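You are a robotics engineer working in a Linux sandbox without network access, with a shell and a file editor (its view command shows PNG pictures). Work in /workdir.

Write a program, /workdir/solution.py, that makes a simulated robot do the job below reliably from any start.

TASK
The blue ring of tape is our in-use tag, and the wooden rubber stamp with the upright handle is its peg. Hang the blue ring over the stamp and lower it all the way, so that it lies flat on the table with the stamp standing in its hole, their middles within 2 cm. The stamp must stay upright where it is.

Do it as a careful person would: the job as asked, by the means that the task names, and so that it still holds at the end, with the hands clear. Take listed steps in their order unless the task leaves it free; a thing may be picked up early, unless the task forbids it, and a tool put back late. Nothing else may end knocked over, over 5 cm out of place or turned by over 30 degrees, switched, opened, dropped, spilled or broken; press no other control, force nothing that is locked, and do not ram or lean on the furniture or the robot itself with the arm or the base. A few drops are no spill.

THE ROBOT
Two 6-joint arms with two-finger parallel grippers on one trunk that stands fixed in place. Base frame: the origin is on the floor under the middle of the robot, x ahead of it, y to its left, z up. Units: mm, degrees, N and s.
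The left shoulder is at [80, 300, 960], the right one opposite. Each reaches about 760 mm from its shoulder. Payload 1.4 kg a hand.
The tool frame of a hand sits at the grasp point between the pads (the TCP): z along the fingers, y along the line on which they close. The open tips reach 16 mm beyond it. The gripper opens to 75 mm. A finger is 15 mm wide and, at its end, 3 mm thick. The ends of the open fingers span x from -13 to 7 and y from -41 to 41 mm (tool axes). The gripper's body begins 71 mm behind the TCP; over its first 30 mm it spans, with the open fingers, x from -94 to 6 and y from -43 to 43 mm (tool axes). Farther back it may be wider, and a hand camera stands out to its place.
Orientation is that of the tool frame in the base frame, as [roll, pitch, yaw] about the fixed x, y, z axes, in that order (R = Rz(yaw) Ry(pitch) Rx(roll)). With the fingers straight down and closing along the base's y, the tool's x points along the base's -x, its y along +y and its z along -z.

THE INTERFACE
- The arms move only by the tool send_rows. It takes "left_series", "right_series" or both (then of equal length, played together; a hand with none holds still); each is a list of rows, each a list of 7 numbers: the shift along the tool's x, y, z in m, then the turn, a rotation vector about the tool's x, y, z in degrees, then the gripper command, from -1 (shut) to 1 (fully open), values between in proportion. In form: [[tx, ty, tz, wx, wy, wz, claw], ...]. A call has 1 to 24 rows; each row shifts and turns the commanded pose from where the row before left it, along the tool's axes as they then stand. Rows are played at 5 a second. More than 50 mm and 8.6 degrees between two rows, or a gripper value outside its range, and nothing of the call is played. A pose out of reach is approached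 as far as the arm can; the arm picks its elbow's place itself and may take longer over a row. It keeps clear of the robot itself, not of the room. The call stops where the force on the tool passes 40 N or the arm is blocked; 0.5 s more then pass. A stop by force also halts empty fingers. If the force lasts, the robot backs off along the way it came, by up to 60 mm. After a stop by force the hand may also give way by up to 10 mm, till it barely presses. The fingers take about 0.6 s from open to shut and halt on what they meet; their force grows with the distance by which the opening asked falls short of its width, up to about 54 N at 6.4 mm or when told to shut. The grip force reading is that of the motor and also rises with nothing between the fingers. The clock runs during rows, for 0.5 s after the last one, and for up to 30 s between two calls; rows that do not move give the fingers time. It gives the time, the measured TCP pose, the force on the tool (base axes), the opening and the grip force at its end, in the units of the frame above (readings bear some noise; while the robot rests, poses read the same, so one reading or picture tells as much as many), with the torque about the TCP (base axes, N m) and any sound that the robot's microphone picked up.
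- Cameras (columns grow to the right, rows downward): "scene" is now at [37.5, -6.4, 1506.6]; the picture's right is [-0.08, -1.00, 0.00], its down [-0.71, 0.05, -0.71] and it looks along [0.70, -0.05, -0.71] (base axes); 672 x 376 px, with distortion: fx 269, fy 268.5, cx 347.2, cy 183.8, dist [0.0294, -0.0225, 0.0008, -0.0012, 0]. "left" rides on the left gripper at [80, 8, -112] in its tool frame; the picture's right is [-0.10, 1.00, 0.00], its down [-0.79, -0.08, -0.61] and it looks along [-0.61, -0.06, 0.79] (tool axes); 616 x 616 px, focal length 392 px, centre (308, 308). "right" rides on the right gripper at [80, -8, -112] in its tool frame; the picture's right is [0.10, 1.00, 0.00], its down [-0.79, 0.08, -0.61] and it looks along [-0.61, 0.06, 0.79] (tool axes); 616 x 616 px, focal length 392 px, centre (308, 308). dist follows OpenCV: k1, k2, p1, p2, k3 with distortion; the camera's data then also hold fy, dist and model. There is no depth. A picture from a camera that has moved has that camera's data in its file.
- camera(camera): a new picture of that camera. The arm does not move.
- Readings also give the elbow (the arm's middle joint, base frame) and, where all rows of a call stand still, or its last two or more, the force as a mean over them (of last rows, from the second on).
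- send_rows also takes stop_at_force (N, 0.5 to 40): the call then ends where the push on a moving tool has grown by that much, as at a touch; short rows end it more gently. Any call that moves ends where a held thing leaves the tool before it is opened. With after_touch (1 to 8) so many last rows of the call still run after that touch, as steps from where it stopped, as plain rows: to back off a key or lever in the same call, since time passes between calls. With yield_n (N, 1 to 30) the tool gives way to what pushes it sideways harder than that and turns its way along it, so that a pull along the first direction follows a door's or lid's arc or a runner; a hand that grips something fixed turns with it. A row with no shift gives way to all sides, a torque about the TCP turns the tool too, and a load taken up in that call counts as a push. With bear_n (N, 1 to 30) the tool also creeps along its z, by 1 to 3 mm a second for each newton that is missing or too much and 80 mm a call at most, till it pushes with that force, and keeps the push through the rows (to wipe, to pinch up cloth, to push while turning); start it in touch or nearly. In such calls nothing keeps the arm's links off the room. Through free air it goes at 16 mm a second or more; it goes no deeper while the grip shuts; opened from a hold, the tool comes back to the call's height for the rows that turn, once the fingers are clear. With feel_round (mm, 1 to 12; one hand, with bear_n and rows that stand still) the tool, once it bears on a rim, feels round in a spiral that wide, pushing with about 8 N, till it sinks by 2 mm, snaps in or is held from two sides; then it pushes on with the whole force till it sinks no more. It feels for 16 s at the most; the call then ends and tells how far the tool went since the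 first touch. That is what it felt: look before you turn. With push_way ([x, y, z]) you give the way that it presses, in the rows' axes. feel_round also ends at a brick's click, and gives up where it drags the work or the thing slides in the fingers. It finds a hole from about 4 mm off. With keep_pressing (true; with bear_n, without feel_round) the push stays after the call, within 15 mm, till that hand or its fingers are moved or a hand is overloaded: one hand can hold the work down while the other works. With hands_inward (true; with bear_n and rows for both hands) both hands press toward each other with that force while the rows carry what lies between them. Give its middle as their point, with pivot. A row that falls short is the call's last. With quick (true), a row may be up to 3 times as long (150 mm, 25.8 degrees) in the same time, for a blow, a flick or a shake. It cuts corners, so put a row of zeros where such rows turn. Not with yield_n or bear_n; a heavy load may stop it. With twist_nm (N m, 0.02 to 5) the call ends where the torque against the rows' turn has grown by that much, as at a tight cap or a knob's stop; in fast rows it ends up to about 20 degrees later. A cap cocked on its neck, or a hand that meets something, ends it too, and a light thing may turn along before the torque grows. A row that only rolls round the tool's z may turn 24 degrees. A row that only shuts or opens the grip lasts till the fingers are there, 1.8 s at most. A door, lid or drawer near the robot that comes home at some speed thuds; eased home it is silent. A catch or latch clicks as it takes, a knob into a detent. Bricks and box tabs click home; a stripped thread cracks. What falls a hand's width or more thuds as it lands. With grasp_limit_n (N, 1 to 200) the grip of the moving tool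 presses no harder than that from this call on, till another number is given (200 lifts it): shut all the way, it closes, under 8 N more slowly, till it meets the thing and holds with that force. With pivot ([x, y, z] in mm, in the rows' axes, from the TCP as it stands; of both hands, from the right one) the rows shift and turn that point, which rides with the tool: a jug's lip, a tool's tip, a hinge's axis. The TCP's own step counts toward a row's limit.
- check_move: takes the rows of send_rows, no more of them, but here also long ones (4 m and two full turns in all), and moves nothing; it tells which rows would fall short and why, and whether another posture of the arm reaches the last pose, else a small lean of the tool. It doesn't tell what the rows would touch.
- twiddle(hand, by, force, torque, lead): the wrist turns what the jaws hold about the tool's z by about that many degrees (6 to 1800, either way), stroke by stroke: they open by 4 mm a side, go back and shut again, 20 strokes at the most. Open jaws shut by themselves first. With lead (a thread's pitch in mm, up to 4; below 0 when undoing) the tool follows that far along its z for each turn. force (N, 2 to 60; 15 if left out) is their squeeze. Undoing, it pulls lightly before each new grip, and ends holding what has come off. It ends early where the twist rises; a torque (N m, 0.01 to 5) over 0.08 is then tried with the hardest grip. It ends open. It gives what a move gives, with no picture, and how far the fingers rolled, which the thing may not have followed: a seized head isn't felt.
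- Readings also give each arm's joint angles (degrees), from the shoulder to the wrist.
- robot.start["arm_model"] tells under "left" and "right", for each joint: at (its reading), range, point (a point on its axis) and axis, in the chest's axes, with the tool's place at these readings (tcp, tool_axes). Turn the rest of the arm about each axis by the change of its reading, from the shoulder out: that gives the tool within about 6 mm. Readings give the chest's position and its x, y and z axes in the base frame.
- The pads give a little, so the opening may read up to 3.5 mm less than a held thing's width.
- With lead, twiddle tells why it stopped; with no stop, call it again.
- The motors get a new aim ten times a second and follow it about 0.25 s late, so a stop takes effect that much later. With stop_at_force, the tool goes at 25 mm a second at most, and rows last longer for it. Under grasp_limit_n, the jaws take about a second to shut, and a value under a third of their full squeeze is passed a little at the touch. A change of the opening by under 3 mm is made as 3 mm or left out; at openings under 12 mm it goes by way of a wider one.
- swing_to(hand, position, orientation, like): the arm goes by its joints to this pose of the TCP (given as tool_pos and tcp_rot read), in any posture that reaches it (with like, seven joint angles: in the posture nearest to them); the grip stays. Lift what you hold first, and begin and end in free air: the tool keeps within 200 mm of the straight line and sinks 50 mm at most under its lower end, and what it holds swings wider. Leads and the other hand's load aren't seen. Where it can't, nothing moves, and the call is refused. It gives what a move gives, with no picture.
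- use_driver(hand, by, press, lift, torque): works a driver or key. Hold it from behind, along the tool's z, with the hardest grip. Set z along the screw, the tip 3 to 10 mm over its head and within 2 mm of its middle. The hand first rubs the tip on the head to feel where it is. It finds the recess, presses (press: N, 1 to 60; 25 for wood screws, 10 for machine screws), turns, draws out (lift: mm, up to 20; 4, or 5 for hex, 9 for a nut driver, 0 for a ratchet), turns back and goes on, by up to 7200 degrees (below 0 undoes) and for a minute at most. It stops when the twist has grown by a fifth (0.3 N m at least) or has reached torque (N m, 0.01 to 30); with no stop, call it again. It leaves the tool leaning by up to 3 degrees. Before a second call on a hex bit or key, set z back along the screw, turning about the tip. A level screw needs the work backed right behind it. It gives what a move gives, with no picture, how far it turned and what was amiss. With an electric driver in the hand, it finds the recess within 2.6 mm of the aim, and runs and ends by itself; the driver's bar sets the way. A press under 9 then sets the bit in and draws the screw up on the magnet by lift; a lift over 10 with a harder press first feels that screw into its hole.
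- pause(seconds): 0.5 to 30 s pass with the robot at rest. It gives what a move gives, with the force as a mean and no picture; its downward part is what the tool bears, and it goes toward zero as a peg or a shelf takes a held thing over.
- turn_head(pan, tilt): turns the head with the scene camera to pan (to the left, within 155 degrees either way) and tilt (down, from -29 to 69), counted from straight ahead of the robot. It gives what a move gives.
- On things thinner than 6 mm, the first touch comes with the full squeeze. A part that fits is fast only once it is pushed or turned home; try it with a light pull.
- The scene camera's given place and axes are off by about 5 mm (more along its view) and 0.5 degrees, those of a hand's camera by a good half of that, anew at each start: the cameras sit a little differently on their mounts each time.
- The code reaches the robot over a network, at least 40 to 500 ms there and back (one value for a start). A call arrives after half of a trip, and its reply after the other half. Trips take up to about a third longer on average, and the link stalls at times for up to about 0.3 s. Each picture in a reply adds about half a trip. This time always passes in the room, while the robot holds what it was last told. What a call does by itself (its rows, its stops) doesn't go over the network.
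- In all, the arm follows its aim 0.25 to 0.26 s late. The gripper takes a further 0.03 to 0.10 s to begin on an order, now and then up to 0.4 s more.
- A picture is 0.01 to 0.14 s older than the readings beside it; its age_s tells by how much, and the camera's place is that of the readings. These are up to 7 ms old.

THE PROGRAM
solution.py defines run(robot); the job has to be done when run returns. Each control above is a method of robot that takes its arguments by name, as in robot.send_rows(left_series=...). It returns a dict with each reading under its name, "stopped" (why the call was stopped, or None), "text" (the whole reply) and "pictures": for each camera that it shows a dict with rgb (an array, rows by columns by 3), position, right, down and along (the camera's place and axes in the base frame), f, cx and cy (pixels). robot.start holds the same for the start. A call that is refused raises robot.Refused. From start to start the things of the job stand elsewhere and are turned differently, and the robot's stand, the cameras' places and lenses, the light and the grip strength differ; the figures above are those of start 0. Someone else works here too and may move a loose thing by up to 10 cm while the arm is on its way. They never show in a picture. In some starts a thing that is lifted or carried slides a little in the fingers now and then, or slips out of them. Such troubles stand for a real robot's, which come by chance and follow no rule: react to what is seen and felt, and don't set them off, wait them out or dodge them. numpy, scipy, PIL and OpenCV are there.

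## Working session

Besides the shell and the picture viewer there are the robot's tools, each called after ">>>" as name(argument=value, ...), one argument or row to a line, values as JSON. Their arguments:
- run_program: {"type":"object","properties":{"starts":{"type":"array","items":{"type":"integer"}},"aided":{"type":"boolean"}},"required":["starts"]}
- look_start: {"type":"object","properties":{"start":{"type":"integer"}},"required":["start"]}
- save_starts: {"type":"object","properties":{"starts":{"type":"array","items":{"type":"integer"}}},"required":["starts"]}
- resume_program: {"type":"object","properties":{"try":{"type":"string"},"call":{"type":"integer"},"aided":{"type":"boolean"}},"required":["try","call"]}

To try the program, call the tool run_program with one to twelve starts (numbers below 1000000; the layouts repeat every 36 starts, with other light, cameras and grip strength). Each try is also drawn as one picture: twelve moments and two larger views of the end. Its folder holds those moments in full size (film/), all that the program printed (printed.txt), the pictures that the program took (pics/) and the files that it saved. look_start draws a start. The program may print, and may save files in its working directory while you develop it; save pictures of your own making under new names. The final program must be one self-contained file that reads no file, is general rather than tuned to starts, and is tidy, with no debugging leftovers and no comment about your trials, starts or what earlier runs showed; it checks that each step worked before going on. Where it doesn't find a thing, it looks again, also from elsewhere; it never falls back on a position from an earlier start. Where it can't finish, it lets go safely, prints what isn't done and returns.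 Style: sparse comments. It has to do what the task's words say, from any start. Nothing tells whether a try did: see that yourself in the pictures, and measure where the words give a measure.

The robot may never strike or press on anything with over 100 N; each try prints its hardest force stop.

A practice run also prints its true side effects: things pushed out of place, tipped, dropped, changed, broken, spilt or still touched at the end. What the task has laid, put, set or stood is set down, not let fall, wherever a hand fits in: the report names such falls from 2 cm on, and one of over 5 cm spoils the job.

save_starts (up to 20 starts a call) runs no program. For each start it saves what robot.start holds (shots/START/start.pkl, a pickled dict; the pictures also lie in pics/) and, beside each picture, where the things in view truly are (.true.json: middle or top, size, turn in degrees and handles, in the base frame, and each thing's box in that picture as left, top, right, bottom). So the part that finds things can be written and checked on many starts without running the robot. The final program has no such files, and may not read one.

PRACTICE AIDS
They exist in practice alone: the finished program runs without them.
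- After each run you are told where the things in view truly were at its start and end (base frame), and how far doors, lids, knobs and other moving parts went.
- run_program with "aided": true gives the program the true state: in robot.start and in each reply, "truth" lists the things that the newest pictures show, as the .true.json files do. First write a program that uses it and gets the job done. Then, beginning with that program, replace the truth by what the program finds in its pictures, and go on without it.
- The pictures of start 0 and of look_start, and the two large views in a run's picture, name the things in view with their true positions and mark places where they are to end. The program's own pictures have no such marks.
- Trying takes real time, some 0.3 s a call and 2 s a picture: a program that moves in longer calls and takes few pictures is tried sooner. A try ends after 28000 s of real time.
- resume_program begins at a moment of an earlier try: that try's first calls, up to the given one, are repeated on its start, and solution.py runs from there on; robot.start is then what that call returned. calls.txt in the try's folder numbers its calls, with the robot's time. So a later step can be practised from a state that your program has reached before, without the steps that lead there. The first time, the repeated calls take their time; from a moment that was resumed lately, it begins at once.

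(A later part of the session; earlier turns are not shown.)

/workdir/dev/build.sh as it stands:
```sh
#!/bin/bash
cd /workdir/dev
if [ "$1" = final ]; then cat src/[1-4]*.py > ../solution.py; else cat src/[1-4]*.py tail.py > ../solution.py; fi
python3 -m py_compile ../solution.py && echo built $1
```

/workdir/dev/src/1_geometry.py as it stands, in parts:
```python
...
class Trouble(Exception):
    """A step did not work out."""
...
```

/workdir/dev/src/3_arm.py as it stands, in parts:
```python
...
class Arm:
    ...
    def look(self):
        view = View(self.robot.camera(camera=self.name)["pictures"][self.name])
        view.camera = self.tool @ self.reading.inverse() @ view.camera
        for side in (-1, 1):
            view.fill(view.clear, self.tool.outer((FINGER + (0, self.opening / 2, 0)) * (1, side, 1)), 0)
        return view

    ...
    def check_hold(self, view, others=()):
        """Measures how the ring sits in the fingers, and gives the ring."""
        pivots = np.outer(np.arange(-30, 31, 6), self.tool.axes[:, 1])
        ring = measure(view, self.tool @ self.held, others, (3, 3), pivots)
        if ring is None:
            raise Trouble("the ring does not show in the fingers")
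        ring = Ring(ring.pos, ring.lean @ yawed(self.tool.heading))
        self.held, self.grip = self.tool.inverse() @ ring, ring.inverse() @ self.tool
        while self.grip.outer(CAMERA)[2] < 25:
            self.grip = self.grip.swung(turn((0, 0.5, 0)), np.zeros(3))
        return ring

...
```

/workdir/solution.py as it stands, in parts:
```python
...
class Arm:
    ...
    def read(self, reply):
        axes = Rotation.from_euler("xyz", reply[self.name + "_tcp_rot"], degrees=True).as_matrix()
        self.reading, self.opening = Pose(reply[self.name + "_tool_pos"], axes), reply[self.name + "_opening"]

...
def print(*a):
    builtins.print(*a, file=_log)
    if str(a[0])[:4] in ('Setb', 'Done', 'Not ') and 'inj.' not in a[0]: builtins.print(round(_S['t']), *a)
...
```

```bash
cd /workdir/dev; python3 - <<'EOF'
import re,glob
for f in sorted(glob.glob('src/[1-4]*.py')):
    s=open(f).read().strip('\n')+'\n'
    if not f.startswith('src/4'): s+='\n\n'
    open(f,'w').write(s)
EOF
./build.sh final; cd ..; python3 -m pyflakes solution.py 2>&1 | head; python3 -m pycodestyle --max-line-length=120 solution.py 2>&1 | head; awk 'length>120' solution.py | wc -l; wc solution.py; python3 - <<'EOF'
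import ast,re
src=open('/workdir/solution.py').read(); t=ast.parse(src)
names=set()
for n in ast.walk(t):
    if isinstance(n,(ast.FunctionDef,ast.ClassDef)): names.add(n.name)
    if isinstance(n,ast.Name) and isinstance(n.ctx,ast.Store): names.add(n.id)
    if isinstance(n,ast.arg): names.add(n.arg)
print([n for n in names if len(re.findall(r'\b'+n+r'\b',src))<2])
EOF
sed -n '/^# -* the job/,$p' solution.py
```

```text
built final
python3.13: No module named pyflakes
python3.13: No module named pycodestyle
0
  881  4875 40477 solution.py
['__matmul__', 'run']
# ---------------------------------------------------------------- the job

OFF_RADIAL = np.arange(-70, 71, 5)
GRIPS = [wall_grip(side, pitch) for side in (-1, 1) for pitch in (45, 48, 51)]
HAND = np.array([(0, 27, 16), (7, 40, -25), (7, 50, -60), (0, 0, -70), (40, 0, -90), CAMERA])
INNER_FINGER = np.linspace((-13, 27.3, 0), (14, 32.3, 0), 7)
HOVER, UNFIT = 106, 100.0

# The ring's way down: height, distance short of the stamp, length of a step, error allowed.
STAGES = ((HOVER, 20, 40, 9), (70, 0, 18, 6), (46, 0, 13, 4), (29, 0, 7, 1.3), (11, 0, 7, 3), (-3, 0, 6, 6))
OVER_BLOCK = 3


def shortfall(value, wanted, scale):
    return (np.maximum(wanted - value, 0) / scale) ** 2


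class Job:
    def __init__(self, robot):
        self.robot = robot
        self.arms = [Arm(robot, name) for name in ("left", "right")]
        self.ring = self.stamp = self.taken = self.roomy = None
        self.lowered, self.relay_cost = False, 6.0

    @property
    def done(self):
        flat = abs(self.ring.pos[2] - self.stamp.pos[2]) < 6 and self.ring.tilt < 5
        return self.lowered and flat and apart(self.ring, self.stamp) < 15

    def park(self):
        for arm in self.arms:
            arm.park()

    def views(self):
        """Pictures of the table: from the head, turned to either side, and then from each hand."""
        pan, tilt = self.robot.start["head pan, tilt"]
        for aside in (0, 40, -40):
            self.robot.turn_head(pan=pan + aside, tilt=tilt)
            yield View(self.robot.camera(camera="scene")["pictures"]["scene"])
        for arm in self.arms:
            yield from map(arm.scan, (30, 0, -30))
            arm.park()

    def survey(self):
        self.park()
        ring = stamp = first = None
        for overview in map(Overview, self.views()):
            ring, stamp, first = ring or overview.find(Ring), stamp or overview.find(Stamp), first or overview
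            if ring and self.stamp and not stamp and apart(ring, self.stamp) < 130:  # The ring may hide it.
                stamp = self.stamp.moved((TABLE - self.stamp.pos[2]) * UP)
            if ring and stamp:
                taken, self.roomy = first.chart([ring, stamp])
                self.ring, self.stamp, self.taken = ring, stamp, cKDTree(taken[:, :2])
                return self.park()
        raise Trouble(f"the {(Ring if stamp else Stamp).NAME} was not found")

    def stance(self, arm, grip, place):
        """The cost and the ring's pose of the best way to hold the ring at a place."""
        goals = Pose(place.pos, place.lean @ yawed(bearing(place.pos - arm.base) + OFF_RADIAL))
        mirror = (1, np.sign(grip.pos[1]), 1)
        hand, finger = (np.einsum("hij,pj->hpi", goals.axes, points) + place.pos
                        for points in (grip.outer(HAND * mirror), INNER_FINGER * mirror + grip.pos * (1, 0, 0)))
        room = self.taken.query(hand[..., :2])[0]
        if apart(place, self.stamp) > HOLE_RADIUS:
            room = np.minimum(room, self.stamp.gap(hand))
        slack = arm.slack(arm.command(goals.moved(15 * UP), grip))
        cost = ((OFF_RADIAL / 45) ** 2 + shortfall(slack, 52, 12) + UNFIT * (slack < -3)
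                + shortfall(self.stamp.gap(finger).min(1), 11, 4) + shortfall(room, 32, 8).sum(1)
                + shortfall(hand[:, -1, 2] - place.lowest, 44, 10))
        return cost.min(), Pose(place.pos, goals.axes[cost.argmin()])

    def hanging_costs(self):
        return {(arm, grip): self.stance(arm, grip, self.stamp)[0] for arm in self.arms for grip in GRIPS}

    def plan(self, arms):
        """The arm and grip to take the ring with, and whether it must be put down for another grip."""
        hanging = self.hanging_costs()
        relayed = min(hanging.values()) + self.relay_cost
        costs = {(arm, grip): self.stance(arm, grip, self.ring)[0] + min(then, relayed)
                 for (arm, grip), then in hanging.items() if arm in arms}
        way = min(costs, key=costs.get)
        if costs[way] > UNFIT:
            raise Trouble(f"the {(Stamp if min(hanging.values()) > UNFIT else Ring).NAME} is out of reach")
        return *way, hanging[way] > relayed

    def sight(self, view, guess, others, within=np.inf, **search):
        thing = measure(view, guess, others, **search)
        if thing is None or apart(thing, guess) > within:
            raise Trouble(f"the {guess.NAME} is no longer where it was seen")
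        if isinstance(thing, Stamp) and thing.tilt > 10:
            raise Trouble("the stamp does not stand upright")
        return thing

    def sight_ring(self, arm, view, within=np.inf):
        ring = self.sight(view, self.ring, [self.stamp], within)
        self.ring = arm.level(ring) if ring.tilt < 8 else ring

    def examine(self, arm, aside):
        """Measures both things with the hand's camera."""
        before = self.ring
        self.sight_ring(arm, arm.look_at(self.ring, aside))
        bias = np.append((self.ring.pos - before.pos)[:2], self.ring.lowest - before.lowest)
        guess = self.stamp.moved(np.clip(bias, -25, 25))
        stamp = self.sight(arm.look_at(guess, aside), guess, [self.ring], trusted=False,
                           turns=np.outer((0, -25, 25, 180, 155, 205), UP))
        self.stamp = Stamp(stamp.pos, yawed(stamp.heading))

    def pick(self, arm, grip):
        axes = self.stance(arm, grip, self.ring)[1].axes
        arm.grip, arm.jaws = grip, 29 if apart(self.ring, self.stamp) < HOLE_RADIUS else 47
        arm.carry(Pose(self.ring.pos + HOVER * UP, axes))
        for height, step, within in ((45, 30, 8), (0, 12, 4)):
            for _ in range(3):
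                arm.steer(Pose(self.ring.pos + height * axes[:, 2], axes), step)
                self.sight_ring(arm, arm.look(), 25)
                miss = np.linalg.norm(self.ring.pos + height * axes[:, 2] - arm.at.pos)
                if miss < within:
                    break
            if miss > 2 * within:
                raise Trouble("the fingers did not get round the ring's wall")
        opening = arm.jaws
        arm.set_jaws(0)
        if not 13 < arm.opening < 26:
            arm.set_jaws(opening)
            raise Trouble("the fingers did not close on the ring's wall")
        arm.held, self.lowered = arm.tool.inverse() @ self.ring, False
        arm.lift()
        arm.check_hold(arm.look(), [self.stamp])
        if not arm.firm:
            arm.lay(Pose(self.ring.pos, axes))
            raise Trouble("the ring slid in the fingers as it was lifted")

    def hanging_axes(self, arm):
        cost, goal = self.stance(arm, arm.grip, self.stamp)
        if cost > UNFIT or not arm.firm:
            raise Trouble("the ring cannot be hung as it now sits in the fingers")
        return goal.axes

    def hang(self, arm):
        stage, axes = 0, self.hanging_axes(arm)
        arm.carry(Pose(self.stamp.pos, axes) @ Pose((-STAGES[0][1], 0, HOVER)))
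        for _ in range(5 * len(STAGES)):
            height, short, step, within = STAGES[stage]
            seat, ring = axes @ (-short, 1.5 * arm.side, 0), arm.tool @ arm.held
            droop = ring.pos[2] - ring.lowest if height > 0 else 0
            arm.steer(Pose(self.stamp.pos + seat + (height + droop) * UP, axes), step, within=0.7 * within)
            view = arm.look()
            self.ring = arm.check_hold(view, [self.stamp])
            if stage > OVER_BLOCK:
                self.lowered = self.ring.lowest < self.stamp.pos[2] + height + 8
                stage = stage + 1 if self.lowered else OVER_BLOCK
            else:
                if stage == 0 or len(visible_edges(view, self.stamp, [self.ring])[0]) > 40:
                    self.stamp = arm.level(self.sight(view, self.stamp, [self.ring], 60))
                if stage == 0:
                    axes = self.hanging_axes(arm)
                stage += apart(arm.at, self.stamp.moved(seat)) < within
            if stage == len(STAGES):
                return arm.let_go()
        raise Trouble("the ring could not be brought down over the stamp")

    def set_down(self, arm):
        """Lays the ring on a free spot from which it can be taken anew."""
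        hanging, floor = self.hanging_costs(), self.stamp.pos[2]

        def cost(spot):
            again = min(self.stance(*way, spot)[0] + then for way, then in hanging.items())
            return (self.stance(arm, arm.grip, spot)[0] + again + apart(spot, arm.at) / 100
                    + shortfall(apart(spot, self.stamp), 190, 50)
                    + shortfall(self.taken.query(spot.pos[:2])[0], 100, 12)
                    + shortfall(min(apart(spot, Pose(each.base)) for each in self.arms), 380, 15))

        spots = [Ring((x, y, floor)) for x, y, _ in self.roomy if 115 < apart(Pose((x, y, 0)), self.stamp) < 350]
        if not spots:
            raise Trouble("there is no free spot for the ring")
        goal = self.stance(arm, arm.grip, min(spots, key=cost))[1]
        self.roomy = self.roomy[np.linalg.norm(self.roomy - goal.pos, axis=1) > 60]
        arm.carry(goal.moved(HOVER * UP))
        arm.steer(goal.moved(40 * UP), 35, within=6)
        with suppress(Trouble):
            arm.check_hold(arm.look())
        arm.lay(goal, within=15)

    def clear(self):
        for arm in self.arms:
            if arm.held:
                self.set_down(arm)

    def attempt(self, aside):
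        self.clear()
        self.survey()
        arm = self.plan(self.arms)[0]
        self.examine(arm, aside)
        if not self.done:
            _, grip, relay = self.plan([arm])
            self.pick(arm, grip)
            if relay:
                self.set_down(arm)
                self.relay_cost *= 2.5
                return False
            self.hang(arm)
            self.examine(arm, aside)
        return self.done

    def withdraw(self):
        """Leaves the ring on the table, if it is still held, and the hands clear."""
        with suppress(Trouble, self.robot.Refused):
            self.clear()
        for arm in self.arms:
            with suppress(Trouble, self.robot.Refused):
                if arm.held:
                    arm.lay(Pose(arm.at.pos * (1, 1, 0) + (TABLE - 15) * UP, arm.at.axes))
                arm.park()


def run(robot):
    job, done = Job(robot), False
    for aside in (0, 20, -20) * 5:  # Each new attempt looks from another side.
        try:
            done = job.attempt(aside)
        except (Trouble, robot.Refused) as trouble:
            print(f"Setback: {trouble}.")
        if done:
            break
    job.withdraw()
    print("Done: the blue ring lies flat round the stamp." if done else
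          "Not done: the blue ring does not lie flat round the stamp.")
```

>>> run_program(
  starts=[1000,1001,1002,1003,1004,1005,1006,1007,1008,1009,1010,1011],
)

```text
start 1000: the program ran to its end; ended at 89 s after 72 calls; force stops 0; side effects: none; picture: runs/022_start1000/film.png
truly, at the start (base frame, mm): masking tape middle [540.0, -189.0, 912.0], turned -136.0 degrees; work table top [820.0, 300.0, 900.0], turned -90.0 degrees; rubber stamp middle [583.0, 17.0, 939.0], turned -90.0 degrees; masking tape middle [600.0, 210.0, 912.0], turned -90.0 degrees
truly, at the end (base frame, mm): masking tape middle [582.0, 17.0, 912.0], turned -88.0 degrees; work table top [820.0, 300.0, 900.0], turned -90.0 degrees; rubber stamp middle [583.0, 17.0, 939.0], turned -90.0 degrees
Done: the blue ring lies flat round the stamp.

start 1001: the program ran to its end; ended at 98 s after 69 calls; force stops 0; side effects: none; picture: runs/022_start1001/film.png
truly, at the start (base frame, mm): masking tape middle [564.0, -215.0, 912.0], turned -98.0 degrees; work table top [820.0, 300.0, 900.0], turned -90.0 degrees; rubber stamp middle [456.0, 115.0, 939.0], turned -90.0 degrees; masking tape middle [600.0, 210.0, 912.0], turned -90.0 degrees
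truly, at the end (base frame, mm): masking tape middle [455.0, 116.0, 912.0], turned -42.0 degrees; work table top [820.0, 300.0, 900.0], turned -90.0 degrees; rubber stamp middle [456.0, 115.0, 939.0], turned -90.0 degrees
Done: the blue ring lies flat round the stamp.

start 1002: the program ran to its end; ended at 142 s after 84 calls; force stops 0; side effects: none; picture: runs/022_start1002/film.png
truly, at the start (base frame, mm): masking tape middle [482.0, -18.0, 912.0], turned -4.0 degrees; work table top [820.0, 350.0, 900.0], turned -90.0 degrees; rubber stamp middle [560.0, 96.0, 939.0], turned -90.0 degrees; masking tape middle [600.0, 260.0, 912.0], turned -90.0 degrees
truly, at the end (base frame, mm): masking tape middle [560.0, 96.0, 912.0], turned -36.0 degrees; work table top [820.0, 350.0, 900.0], turned -90.0 degrees; rubber stamp middle [560.0, 96.0, 939.0], turned -90.0 degrees
Setback: the blue ring is no longer where it was seen.
Done: the blue ring lies flat round the stamp.

start 1003: the program ran to its end; ended at 93 s after 74 calls; force stops 0; side effects: none; picture: runs/022_start1003/film.png
truly, at the start (base frame, mm): masking tape middle [535.0, -191.0, 912.0], turned 133.0 degrees; work table top [820.0, 300.0, 900.0], turned -90.0 degrees; rubber stamp middle [556.0, 49.0, 939.0], turned -90.0 degrees; masking tape middle [600.0, 210.0, 912.0], turned -90.0 degrees
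truly, at the end (base frame, mm): masking tape middle [553.0, 51.0, 912.0], turned -180.0 degrees; work table top [820.0, 300.0, 900.0], turned -90.0 degrees; rubber stamp middle [557.0, 50.0, 939.0], turned -90.0 degrees
Done: the blue ring lies flat round the stamp.

start 1004: the program ran to its end; ended at 187 s after 124 calls; force stops 0; side effects: none; picture: runs/022_start1004/film.png
truly, at the start (base frame, mm): masking tape middle [577.0, -60.0, 912.0], turned 3.0 degrees; work table top [870.0, 350.0, 900.0], turned -90.0 degrees; rubber stamp middle [640.0, 132.0, 939.0], turned -90.0 degrees; masking tape middle [650.0, 260.0, 912.0], turned -90.0 degrees
truly, at the end (base frame, mm): masking tape middle [640.0, 130.0, 912.0], turned -39.0 degrees; work table top [870.0, 350.0, 900.0], turned -90.0 degrees; rubber stamp middle [640.0, 132.0, 939.0], turned -90.0 degrees
Setback: the ring slipped out of the fingers.
Setback: the ring slipped out of the fingers.
Done: the blue ring lies flat round the stamp.

start 1005: the program ran to its end; ended at 201 s after 144 calls; force stops 0; side effects: none; picture: runs/022_start1005/film.png
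truly, at the start (base frame, mm): masking tape middle [479.0, -74.0, 912.0], turned 39.0 degrees; work table top [820.0, 300.0, 900.0], turned -90.0 degrees; rubber stamp middle [556.0, 48.0, 939.0], turned -90.0 degrees; masking tape middle [600.0, 210.0, 912.0], turned -90.0 degrees
truly, at the end (base frame, mm): masking tape middle [557.0, 44.0, 912.0], turned -12.0 degrees; work table top [820.0, 300.0, 900.0], turned -90.0 degrees; rubber stamp middle [557.0, 48.0, 939.0], turned -89.0 degrees
Setback: the blue ring is no longer where it was seen.
Setback: the ring slipped out of the fingers.
Setback: the ring does not show in the fingers.
Setback: the ring slipped out of the fingers.
Done: the blue ring lies flat round the stamp.

start 1006: the program ran to its end; ended at 103 s after 65 calls; force stops 0; side effects: none; picture: runs/022_start1006/film.png
truly, at the start (base frame, mm): masking tape middle [426.0, -100.0, 912.0], turned 168.0 degrees; work table top [770.0, 300.0, 900.0], turned -90.0 degrees; rubber stamp middle [471.0, 23.0, 939.0], turned -90.0 degrees; masking tape middle [550.0, 210.0, 912.0], turned -90.0 degrees
truly, at the end (base frame, mm): masking tape middle [471.0, 20.0, 912.0], turned 150.0 degrees; work table top [770.0, 300.0, 900.0], turned -90.0 degrees; rubber stamp middle [471.0, 23.0, 939.0], turned -90.0 degrees
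Done: the blue ring lies flat round the stamp.

start 1007: the program ran to its end; ended at 100 s after 71 calls; force stops 0; side effects: none; picture: runs/022_start1007/film.png
truly, at the start (base frame, mm): masking tape middle [511.0, -81.0, 912.0], turned 111.0 degrees; work table top [820.0, 300.0, 900.0], turned -90.0 degrees; rubber stamp middle [584.0, 38.0, 939.0], turned -90.0 degrees; masking tape middle [600.0, 210.0, 912.0], turned -90.0 degrees
truly, at the end (base frame, mm): masking tape middle [583.0, 35.0, 912.0], turned 92.0 degrees; work table top [820.0, 300.0, 900.0], turned -90.0 degrees; rubber stamp middle [584.0, 38.0, 939.0], turned -90.0 degrees
Done: the blue ring lies flat round the stamp.

start 1008: the program ran to its end; ended at 128 s after 96 calls; force stops 0; side effects: none; picture: runs/022_start1008/film.png
truly, at the start (base frame, mm): masking tape middle [572.0, -164.0, 912.0], turned 85.0 degrees; work table top [820.0, 350.0, 900.0], turned -90.0 degrees; rubber stamp middle [576.0, -1.0, 939.0], turned -90.0 degrees; masking tape middle [600.0, 260.0, 912.0], turned -90.0 degrees
truly, at the end (base frame, mm): masking tape middle [575.0, 1.0, 912.0], turned 139.0 degrees; work table top [820.0, 350.0, 900.0], turned -90.0 degrees; rubber stamp middle [576.0, -1.0, 939.0], turned -90.0 degrees
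Setback: the blue ring is no longer where it was seen.
Done: the blue ring lies flat round the stamp.

start 1009: the program ran to its end; ended at 166 s after 116 calls; force stops 0; side effects: none; picture: runs/022_start1009/film.png
truly, at the start (base frame, mm): masking tape middle [518.0, -222.0, 912.0], turned -20.0 degrees; work table top [770.0, 250.0, 900.0], turned -90.0 degrees; rubber stamp middle [458.0, -18.0, 939.0], turned -90.0 degrees; masking tape middle [550.0, 160.0, 912.0], turned -90.0 degrees
truly, at the end (base frame, mm): masking tape middle [458.0, -16.0, 912.0], turned 30.0 degrees; work table top [770.0, 250.0, 900.0], turned -90.0 degrees; rubber stamp middle [458.0, -18.0, 939.0], turned -90.0 degrees
Setback: the blue ring is no longer where it was seen.
Setback: the ring slid in the fingers as it was lifted.
Done: the blue ring lies flat round the stamp.

start 1010: the program ran to its end; ended at 116 s after 81 calls; force stops 0; side effects: none; picture: runs/022_start1010/film.png
truly, at the start (base frame, mm): masking tape middle [510.0, -158.0, 912.0], turned 75.0 degrees; work table top [770.0, 350.0, 900.0], turned -90.0 degrees; rubber stamp middle [422.0, 22.0, 939.0], turned -90.0 degrees; masking tape middle [550.0, 260.0, 912.0], turned -90.0 degrees
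truly, at the end (base frame, mm): masking tape middle [424.0, 24.0, 912.0], turned 124.0 degrees; work table top [770.0, 350.0, 900.0], turned -90.0 degrees; rubber stamp middle [422.0, 22.0, 939.0], turned -90.0 degrees
Setback: the blue ring is no longer where it was seen.
Done: the blue ring lies flat round the stamp.

start 1011: the program ran to its end; ended at 89 s after 69 calls; force stops 0; side effects: none; picture: runs/022_start1011/film.png
truly, at the start (base frame, mm): masking tape middle [489.0, -107.0, 912.0], turned -93.0 degrees; work table top [820.0, 250.0, 900.0], turned -90.0 degrees; rubber stamp middle [469.0, 95.0, 939.0], turned -90.0 degrees; masking tape middle [600.0, 160.0, 912.0], turned -90.0 degrees
truly, at the end (base frame, mm): masking tape middle [471.0, 95.0, 912.0], turned -115.0 degrees; work table top [820.0, 250.0, 900.0], turned -90.0 degrees; rubber stamp middle [469.0, 95.0, 939.0], turned -90.0 degrees
Done: the blue ring lies flat round the stamp.
```

View /workdir/runs/022_start1005/film.png

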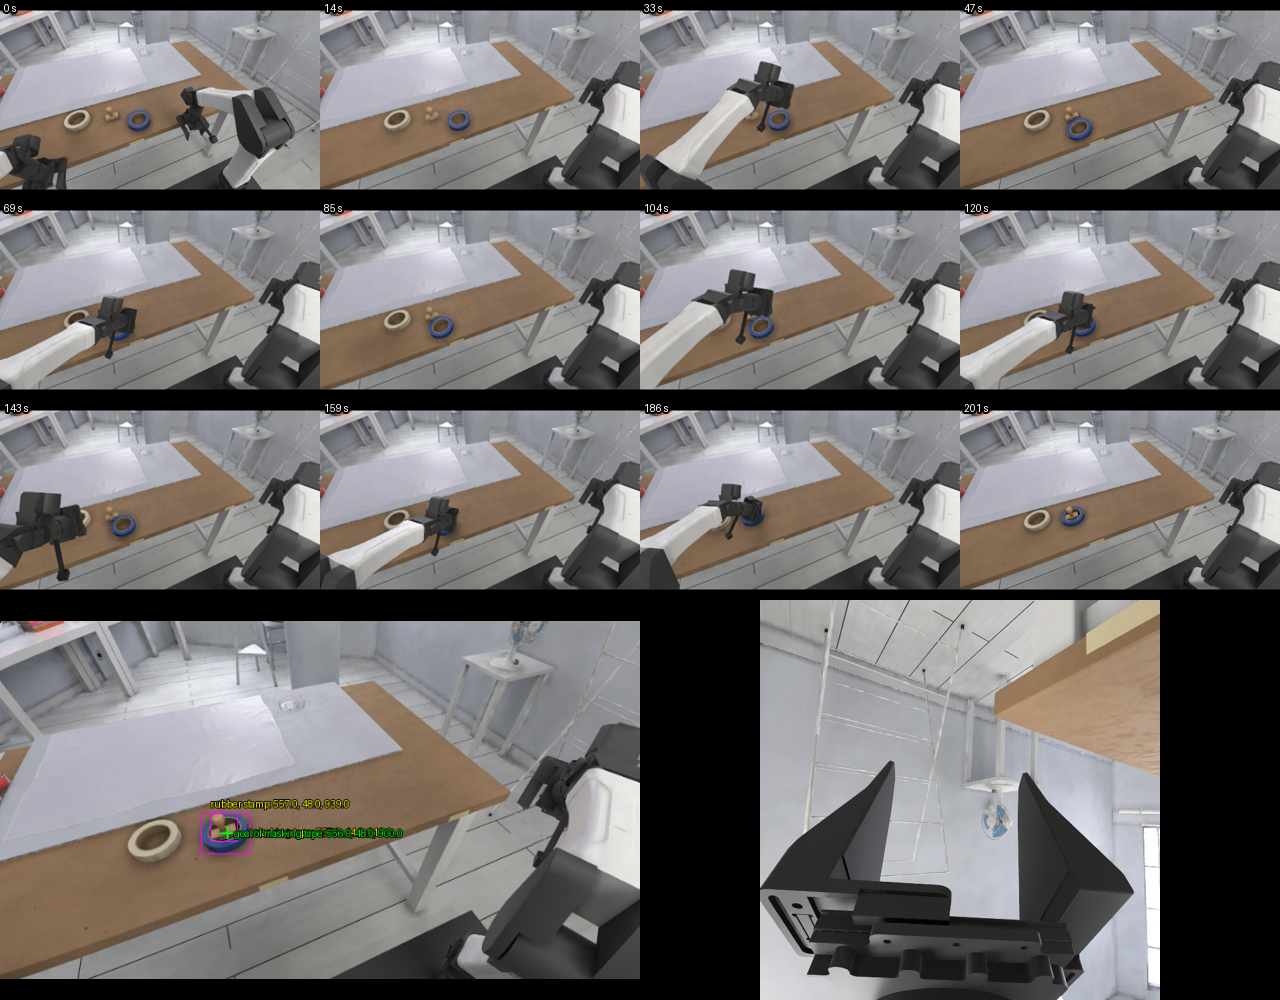

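```bash
cd /workdir/runs/022_start1005; ls; cat printed.txt; ls pics | grep png | tr '\n' ' '; head -5 calls.txt | cut -c1-200; cp /workdir/solution.py /workdir/dev/final_v1.py
```

```text
calls.txt
film
film.png
pics
printed.txt
solution.py
Setback: the blue ring is no longer where it was seen.
Setback: the ring slipped out of the fingers.
Setback: the ring does not show in the fingers.
Setback: the ring slipped out of the fingers.
Done: the blue ring lies flat round the stamp.
000_left.png 000_right.png 000_scene.png 008_scene.png 012_left.png 014_left.png 020_left.png 026_scene.png 030_left.png 032_left.png 038_left.png 040_left.png 046_left.png 060_scene.png 064_left.png 066_left.png 073_left.png 079_left.png 084_left.png 095_scene.png 099_left.png 101_left.png 107_left.png 110_left.png 115_left.png 121_left.png 129_left.png 132_left.png 136_left.png 139_left.png 144_left.png 148_left.png 152_left.png 161_left.png 163_left.png 1 1.8 s send_rows
2 6.8 s send_rows
3 8.6 s send_rows
4 13.6 s send_rows
5 14.6 s turn_head
```

```bash
cd /workdir/runs/022_start1005; python3 - <<'EOF'
import cv2,numpy as np
cv2.imwrite('/workdir/view/a.png',np.hstack([cv2.imread(f'pics/{n}_left.png')[::-1,::-1] for n in ('079','084','099')]))
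EOF
sed -n 79,95p calls.txt | tr '\n' ';'
```

```text
79 132.8 s turn_head;80 132.9 s camera;81 142.8 s send_rows;82 144.6 s send_rows;83 144.6 s camera;84 146.8 s send_rows;85 146.9 s camera;86 149.4 s send_rows;87 150.4 s send_rows;88 151.4 s send_rows;89 152.3 s send_rows;90 152.4 s camera;91 153.3 s send_rows;92 154.1 s send_rows;93 154.2 s camera;94 155.0 s send_rows;95 155.9 s send_rows;
```

View /workdir/view/a.png

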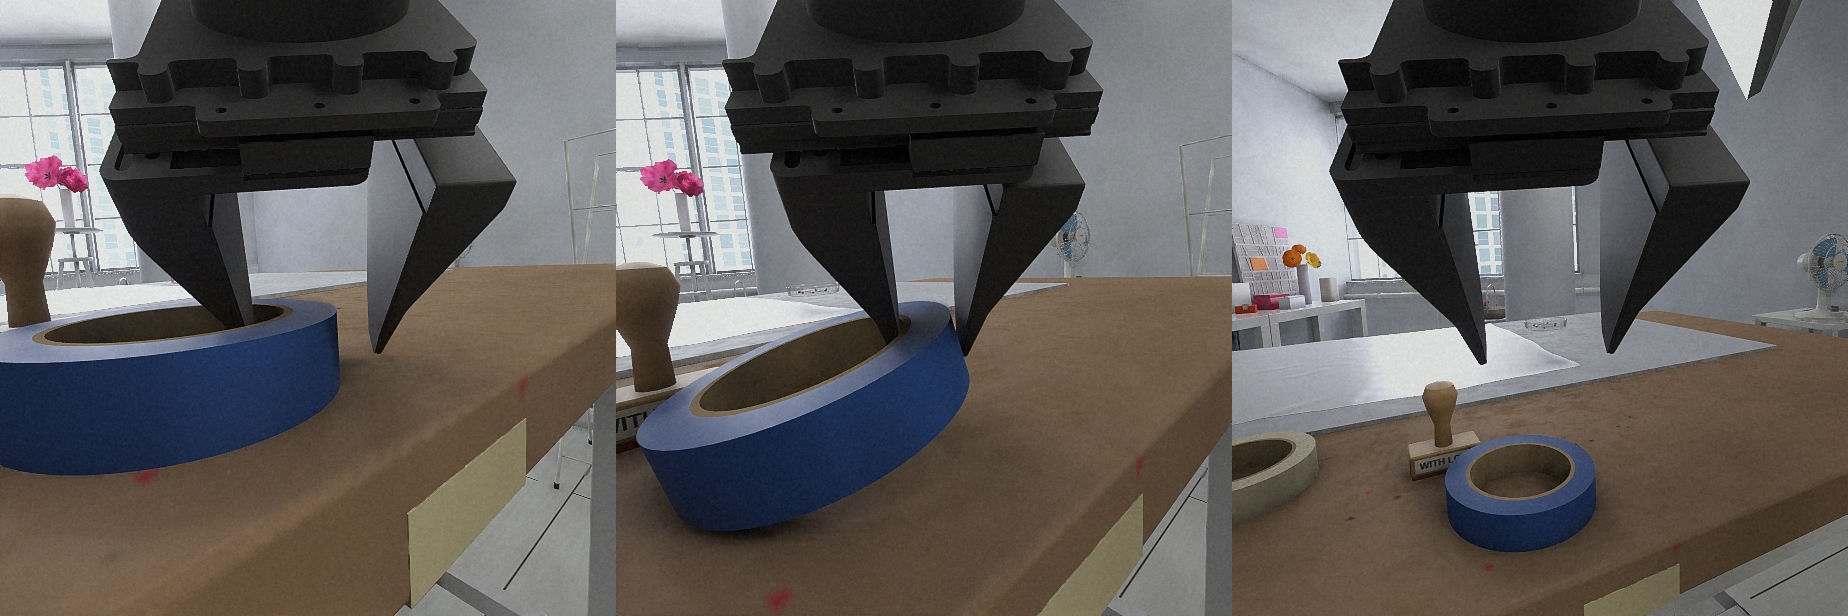

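```bash
cd /workdir/dev; python3 - <<'EOF'
def sub(f,a,b):
    s=open(f).read(); assert s.count(a)==1,(f,a,s.count(a)); open(f,'w').write(s.replace(a,b))
sub('src/3_arm.py','''        """Measures how the ring sits in the fingers, and gives the ring."""
''','''        """Measures how the ring sits in the fingers; gives the ring, or None if it does not show there."""
''')
sub('src/3_arm.py','''            raise Trouble("the ring does not show in the fingers")
''','''            return None
''')
sub('src/4_job.py','''        arm.check_hold(arm.look(), [self.stamp])
        if not arm.firm:
''','''        if not (arm.check_hold(arm.look(), [self.stamp]) and arm.firm):
''')
sub('src/4_job.py','''            self.ring = arm.check_hold(view, [self.stamp])
''','''            self.ring = arm.check_hold(view, [self.stamp])
            if self.ring is None:
                raise Trouble("the ring does not show in the fingers")
''')
sub('src/4_job.py','''        with suppress(Trouble):
            arm.check_hold(arm.look())
''','''        arm.check_hold(arm.look())
''')
EOF
grep -n "self.ring" src/4_job.py | cut -c1-130 | sed -n 1,12p; ./build.sh final
```

```text
22:        self.ring = self.stamp = self.taken = self.roomy = None
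27:        flat = abs(self.ring.pos[2] - self.stamp.pos[2]) < 6 and self.ring.tilt < 5
28:        return self.lowered and flat and apart(self.ring, self.stamp) < 15
53:                self.ring, self.stamp, self.taken = ring, stamp, cKDTree(taken[:, :2])
79:        costs = {(arm, grip): self.stance(arm, grip, self.ring)[0] + min(then, relayed)
95:        ring = self.sight(view, self.ring, [self.stamp], within)
96:        self.ring = arm.level(ring) if ring.tilt < 8 else ring
100:        before = self.ring
101:        self.sight_ring(arm, arm.look_at(self.ring, aside))
102:        bias = np.append((self.ring.pos - before.pos)[:2], self.ring.lowest - before.lowest)
104:        stamp = self.sight(arm.look_at(guess, aside), guess, [self.ring], trusted=False,
109:        axes = self.stance(arm, grip, self.ring)[1].axes
built final
```

>>> run_program(
  starts=[1012,1013,1014,1015,1016,1017,1018,1019,1020,1021,1022,1023],
)

```text
start 1012: the program ran to its end; ended at 92 s after 68 calls; force stops 0; side effects: none; picture: runs/023_start1012/film.png
truly, at the start (base frame, mm): masking tape middle [605.0, -122.0, 912.0], turned 62.0 degrees; work table top [820.0, 300.0, 900.0], turned -90.0 degrees; rubber stamp middle [466.0, 27.0, 939.0], turned -90.0 degrees; masking tape middle [600.0, 210.0, 912.0], turned -90.0 degrees
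truly, at the end (base frame, mm): masking tape middle [467.0, 28.0, 912.0], turned 110.0 degrees; work table top [820.0, 300.0, 900.0], turned -90.0 degrees; rubber stamp middle [466.0, 27.0, 939.0], turned -90.0 degrees
Done: the blue ring lies flat round the stamp.

start 1013: the program ran to its end; ended at 108 s after 80 calls; force stops 0; side effects: none; picture: runs/023_start1013/film.png
truly, at the start (base frame, mm): masking tape middle [543.0, -193.0, 912.0], turned -27.0 degrees; work table top [820.0, 300.0, 900.0], turned -90.0 degrees; rubber stamp middle [539.0, -46.0, 939.0], turned -90.0 degrees; masking tape middle [600.0, 210.0, 912.0], turned -90.0 degrees
truly, at the end (base frame, mm): masking tape middle [539.0, -46.0, 912.0], turned 33.0 degrees; work table top [820.0, 300.0, 900.0], turned -90.0 degrees; rubber stamp middle [539.0, -46.0, 939.0], turned -90.0 degrees
Setback: the blue ring is no longer where it was seen.
Done: the blue ring lies flat round the stamp.

start 1014: the program ran to its end; ended at 164 s after 126 calls; force stops 0; side effects: none; picture: runs/023_start1014/film.png
truly, at the start (base frame, mm): masking tape middle [649.0, -82.0, 912.0], turned 113.0 degrees; work table top [970.0, 350.0, 900.0], turned -90.0 degrees; rubber stamp middle [616.0, 70.0, 939.0], turned -90.0 degrees; masking tape middle [750.0, 260.0, 912.0], turned -90.0 degrees
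truly, at the end (base frame, mm): masking tape middle [616.0, 70.0, 912.0], turned 121.0 degrees; work table top [970.0, 350.0, 900.0], turned -90.0 degrees; rubber stamp middle [616.0, 70.0, 939.0], turned -90.0 degrees
Done: the blue ring lies flat round the stamp.

start 1015: the program ran to its end; ended at 240 s after 167 calls; force stops 0; side effects: none; picture: runs/023_start1015/film.png
truly, at the start (base frame, mm): masking tape middle [601.0, -73.0, 912.0], turned -10.0 degrees; work table top [820.0, 300.0, 900.0], turned -90.0 degrees; rubber stamp middle [611.0, 49.0, 939.0], turned -90.0 degrees; masking tape middle [600.0, 210.0, 912.0], turned -90.0 degrees
truly, at the end (base frame, mm): masking tape middle [613.0, 50.0, 912.0], turned -47.0 degrees; work table top [820.0, 300.0, 900.0], turned -90.0 degrees; rubber stamp middle [612.0, 49.0, 939.0], turned -91.0 degrees
Setback: the ring slipped out of the fingers.
Setback: the ring slipped out of the fingers.
Setback: the ring slipped out of the fingers.
Done: the blue ring lies flat round the stamp.

start 1016: the program ran to its end; ended at 178 s after 132 calls; force stops 0; side effects: none; picture: runs/023_start1016/film.png
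truly, at the start (base frame, mm): masking tape middle [655.0, -156.0, 912.0], turned 129.0 degrees; work table top [870.0, 300.0, 900.0], turned -90.0 degrees; rubber stamp middle [526.0, 45.0, 939.0], turned -90.0 degrees; masking tape middle [650.0, 210.0, 912.0], turned -90.0 degrees
truly, at the end (base frame, mm): masking tape middle [526.0, 48.0, 912.0], turned -135.0 degrees; work table top [870.0, 300.0, 900.0], turned -90.0 degrees; rubber stamp middle [522.0, 46.0, 939.0], turned -98.0 degrees
Setback: the ring slipped out of the fingers.
Setback: the ring slipped out of the fingers.
Done: the blue ring lies flat round the stamp.

start 1017: the program ran to its end; ended at 78 s after 67 calls; force stops 0; side effects: none; picture: runs/023_start1017/film.png
truly, at the start (base frame, mm): masking tape middle [579.0, -86.0, 912.0], turned 130.0 degrees; work table top [870.0, 300.0, 900.0], turned -90.0 degrees; rubber stamp middle [589.0, 41.0, 939.0], turned -90.0 degrees; masking tape middle [650.0, 210.0, 912.0], turned -90.0 degrees
truly, at the end (base frame, mm): masking tape middle [589.0, 40.0, 912.0], turned 153.0 degrees; work table top [870.0, 300.0, 900.0], turned -90.0 degrees; rubber stamp middle [589.0, 41.0, 939.0], turned -90.0 degrees
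Done: the blue ring lies flat round the stamp.

start 1018: the program ran to its end; ended at 447 s after 243 calls; force stops 0; side effects: none; picture: runs/023_start1018/film.png
truly, at the start (base frame, mm): masking tape middle [604.0, -150.0, 912.0], turned -168.0 degrees; work table top [820.0, 300.0, 900.0], turned -90.0 degrees; rubber stamp middle [537.0, 11.0, 939.0], turned -90.0 degrees; masking tape middle [600.0, 210.0, 912.0], turned -90.0 degrees
truly, at the end (base frame, mm): masking tape middle [522.0, 32.0, 912.0], turned 129.0 degrees; work table top [820.0, 300.0, 900.0], turned -90.0 degrees; rubber stamp middle [519.0, 32.0, 939.0], turned -75.0 degrees
Setback: the ring slipped out of the fingers.
Setback: the ring slipped out of the fingers.
Setback: the blue ring is no longer where it was seen.
Setback: the blue ring is no longer where it was seen.
Setback: the ring slipped out of the fingers.
Setback: stopped in row 1 (left hand): the held thing left the tool; the commanded pose is now the measured one.
Setback: the blue ring is no longer where it was seen.
Setback: the ring slipped out of the fingers.
Done: the blue ring lies flat round the stamp.

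start 1019: the program ran to its end; ended at 176 s after 128 calls; force stops 0; side effects: none; picture: runs/023_start1019/film.png
truly, at the start (base frame, mm): masking tape middle [626.0, -174.0, 912.0], turned -45.0 degrees; work table top [870.0, 300.0, 900.0], turned -90.0 degrees; rubber stamp middle [638.0, 24.0, 939.0], turned -90.0 degrees; masking tape middle [650.0, 210.0, 912.0], turned -90.0 degrees
truly, at the end (base frame, mm): masking tape middle [639.0, 22.0, 912.0], turned -30.0 degrees; work table top [870.0, 300.0, 900.0], turned -90.0 degrees; rubber stamp middle [638.0, 24.0, 939.0], turned -89.0 degrees
Setback: the blue ring is no longer where it was seen.
Done: the blue ring lies flat round the stamp.

start 1020: the program ran to its end; ended at 83 s after 68 calls; force stops 0; side effects: none; picture: runs/023_start1020/film.png
truly, at the start (base frame, mm): masking tape middle [575.0, -117.0, 912.0], turned -80.0 degrees; work table top [820.0, 300.0, 900.0], turned -90.0 degrees; rubber stamp middle [551.0, 56.0, 939.0], turned -90.0 degrees; masking tape middle [600.0, 210.0, 912.0], turned -90.0 degrees
truly, at the end (base frame, mm): masking tape middle [551.0, 57.0, 912.0], turned -40.0 degrees; work table top [820.0, 300.0, 900.0], turned -90.0 degrees; rubber stamp middle [551.0, 56.0, 939.0], turned -90.0 degrees
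Done: the blue ring lies flat round the stamp.

start 1021: the program ran to its end; ended at 103 s after 72 calls; force stops 0; side effects: none; picture: runs/023_start1021/film.png
truly, at the start (base frame, mm): masking tape middle [658.0, -206.0, 912.0], turned 173.0 degrees; work table top [870.0, 250.0, 900.0], turned -90.0 degrees; rubber stamp middle [572.0, -32.0, 939.0], turned -90.0 degrees; masking tape middle [650.0, 160.0, 912.0], turned -90.0 degrees
truly, at the end (base frame, mm): masking tape middle [572.0, -30.0, 912.0], turned -153.0 degrees; work table top [870.0, 250.0, 900.0], turned -90.0 degrees; rubber stamp middle [572.0, -32.0, 939.0], turned -90.0 degrees
Done: the blue ring lies flat round the stamp.

start 1022: the program ran to its end; ended at 95 s after 68 calls; force stops 0; side effects: none; picture: runs/023_start1022/film.png
truly, at the start (base frame, mm): masking tape middle [624.0, -150.0, 912.0], turned 83.0 degrees; work table top [820.0, 350.0, 900.0], turned -90.0 degrees; rubber stamp middle [493.0, 104.0, 939.0], turned -90.0 degrees; masking tape middle [600.0, 260.0, 912.0], turned -90.0 degrees
truly, at the end (base frame, mm): masking tape middle [492.0, 105.0, 912.0], turned 134.0 degrees; work table top [820.0, 350.0, 900.0], turned -90.0 degrees; rubber stamp middle [493.0, 104.0, 939.0], turned -90.0 degrees
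Done: the blue ring lies flat round the stamp.

start 1023: the program ran to its end; ended at 108 s after 74 calls; force stops 0; side effects: none; picture: runs/023_start1023/film.png
truly, at the start (base frame, mm): masking tape middle [630.0, -140.0, 912.0], turned 82.0 degrees; work table top [870.0, 300.0, 900.0], turned -90.0 degrees; rubber stamp middle [521.0, 22.0, 939.0], turned -90.0 degrees; masking tape middle [650.0, 210.0, 912.0], turned -90.0 degrees
truly, at the end (base frame, mm): masking tape middle [520.0, 23.0, 912.0], turned 132.0 degrees; work table top [870.0, 300.0, 900.0], turned -90.0 degrees; rubber stamp middle [521.0, 22.0, 939.0], turned -90.0 degrees
Done: the blue ring lies flat round the stamp.
```

```bash
cd /workdir/runs/023_start1018; ls pics | grep png | tr '\n' ' '; python3 - <<'EOF'
import cv2,numpy as np,glob
F=sorted(glob.glob('pics/*scene.png'))[1:]
I=[]
for f in F:
    im=cv2.imread(f); im=cv2.resize(im[110:270,200:440],None,fx=2,fy=2); cv2.putText(im,f[5:8],(5,25),0,0.8,(0,0,255),2); I.append(im)
while len(I)%3: I.append(I[0]*0)
cv2.imwrite('/workdir/view/a.png',np.vstack([np.hstack(I[i:i+3]) for i in range(0,len(I),3)]))
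EOF
cd /workdir/dev; cp ../solution.py final_v2.py; ./build.sh
```

```text
000_left.png 000_right.png 000_scene.png 008_scene.png 012_right.png 014_right.png 020_right.png 026_right.png 033_right.png 042_scene.png 045_right.png 047_right.png 053_right.png 059_right.png 066_right.png 078_scene.png 082_left.png 084_left.png 091_left.png 098_scene.png 102_left.png 104_left.png 110_left.png 116_scene.png 120_left.png 122_left.png 130_left.png 133_left.png 140_left.png 150_scene.png 154_left.png 156_left.png 161_left.png 167_scene.png 170_left.png 173_left.png 178_left.png 185_left.png 191_left.png 200_scene.png 203_left.png 205_left.png 215_left.png 218_left.png 225_left.png 230_left.png 234_left.png 237_left.png 242_left.png 245_left.png 252_left.png 256_left.png 261_left.png 265_left.png 274_left.png 276_left.png built
```

View /workdir/view/a.png

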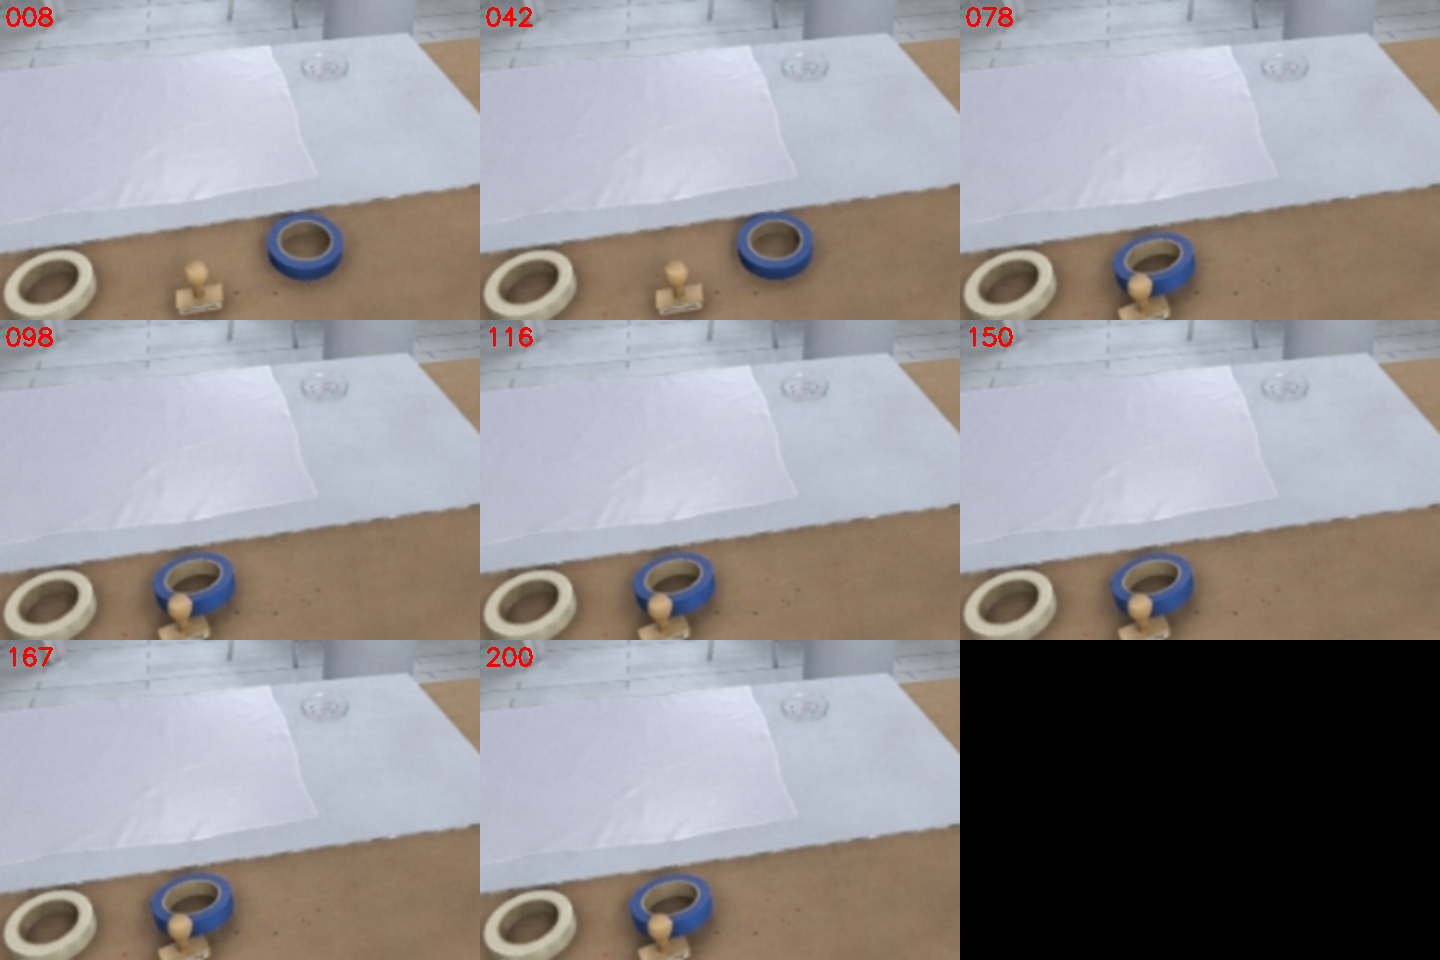

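>>> run_program(
  starts=[1018,1016,1015],
  aided=true,
)

```text
start 1018: the program ran to its end; ended at 158 s after 95 calls; force stops 0; side effects: none; picture: runs/024_start1018/film.png
truly, at the start (base frame, mm): masking tape middle [604.0, -150.0, 912.0], turned -168.0 degrees; work table top [820.0, 300.0, 900.0], turned -90.0 degrees; rubber stamp middle [537.0, 11.0, 939.0], turned -90.0 degrees; masking tape middle [600.0, 210.0, 912.0], turned -90.0 degrees
truly, at the end (base frame, mm): masking tape middle [538.0, 10.0, 912.0], turned -122.0 degrees; work table top [820.0, 300.0, 900.0], turned -90.0 degrees; rubber stamp middle [537.0, 11.0, 939.0], turned -90.0 degrees
56 Setback: the ring slipped out of the fingers.
158 Done: the blue ring lies flat round the stamp.

start 1016: the program ran to its end; ended at 152 s after 117 calls; force stops 0; side effects: none; picture: runs/024_start1016/film.png
truly, at the start (base frame, mm): masking tape middle [655.0, -156.0, 912.0], turned 129.0 degrees; work table top [870.0, 300.0, 900.0], turned -90.0 degrees; rubber stamp middle [526.0, 45.0, 939.0], turned -90.0 degrees; masking tape middle [650.0, 210.0, 912.0], turned -90.0 degrees
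truly, at the end (base frame, mm): masking tape middle [528.0, 46.0, 912.0], turned 171.0 degrees; work table top [870.0, 300.0, 900.0], turned -90.0 degrees; rubber stamp middle [526.0, 45.0, 939.0], turned -90.0 degrees
52 Setback: the ring cannot be hung as it now sits in the fingers.
152 Done: the blue ring lies flat round the stamp.

start 1015: the program ran to its end; ended at 89 s after 63 calls; force stops 0; side effects: none; picture: runs/024_start1015/film.png
truly, at the start (base frame, mm): masking tape middle [601.0, -73.0, 912.0], turned -10.0 degrees; work table top [820.0, 300.0, 900.0], turned -90.0 degrees; rubber stamp middle [611.0, 49.0, 939.0], turned -90.0 degrees; masking tape middle [600.0, 210.0, 912.0], turned -90.0 degrees
truly, at the end (base frame, mm): masking tape middle [610.0, 51.0, 912.0], turned 11.0 degrees; work table top [820.0, 300.0, 900.0], turned -90.0 degrees; rubber stamp middle [611.0, 49.0, 939.0], turned -90.0 degrees
89 Done: the blue ring lies flat round the stamp.
```

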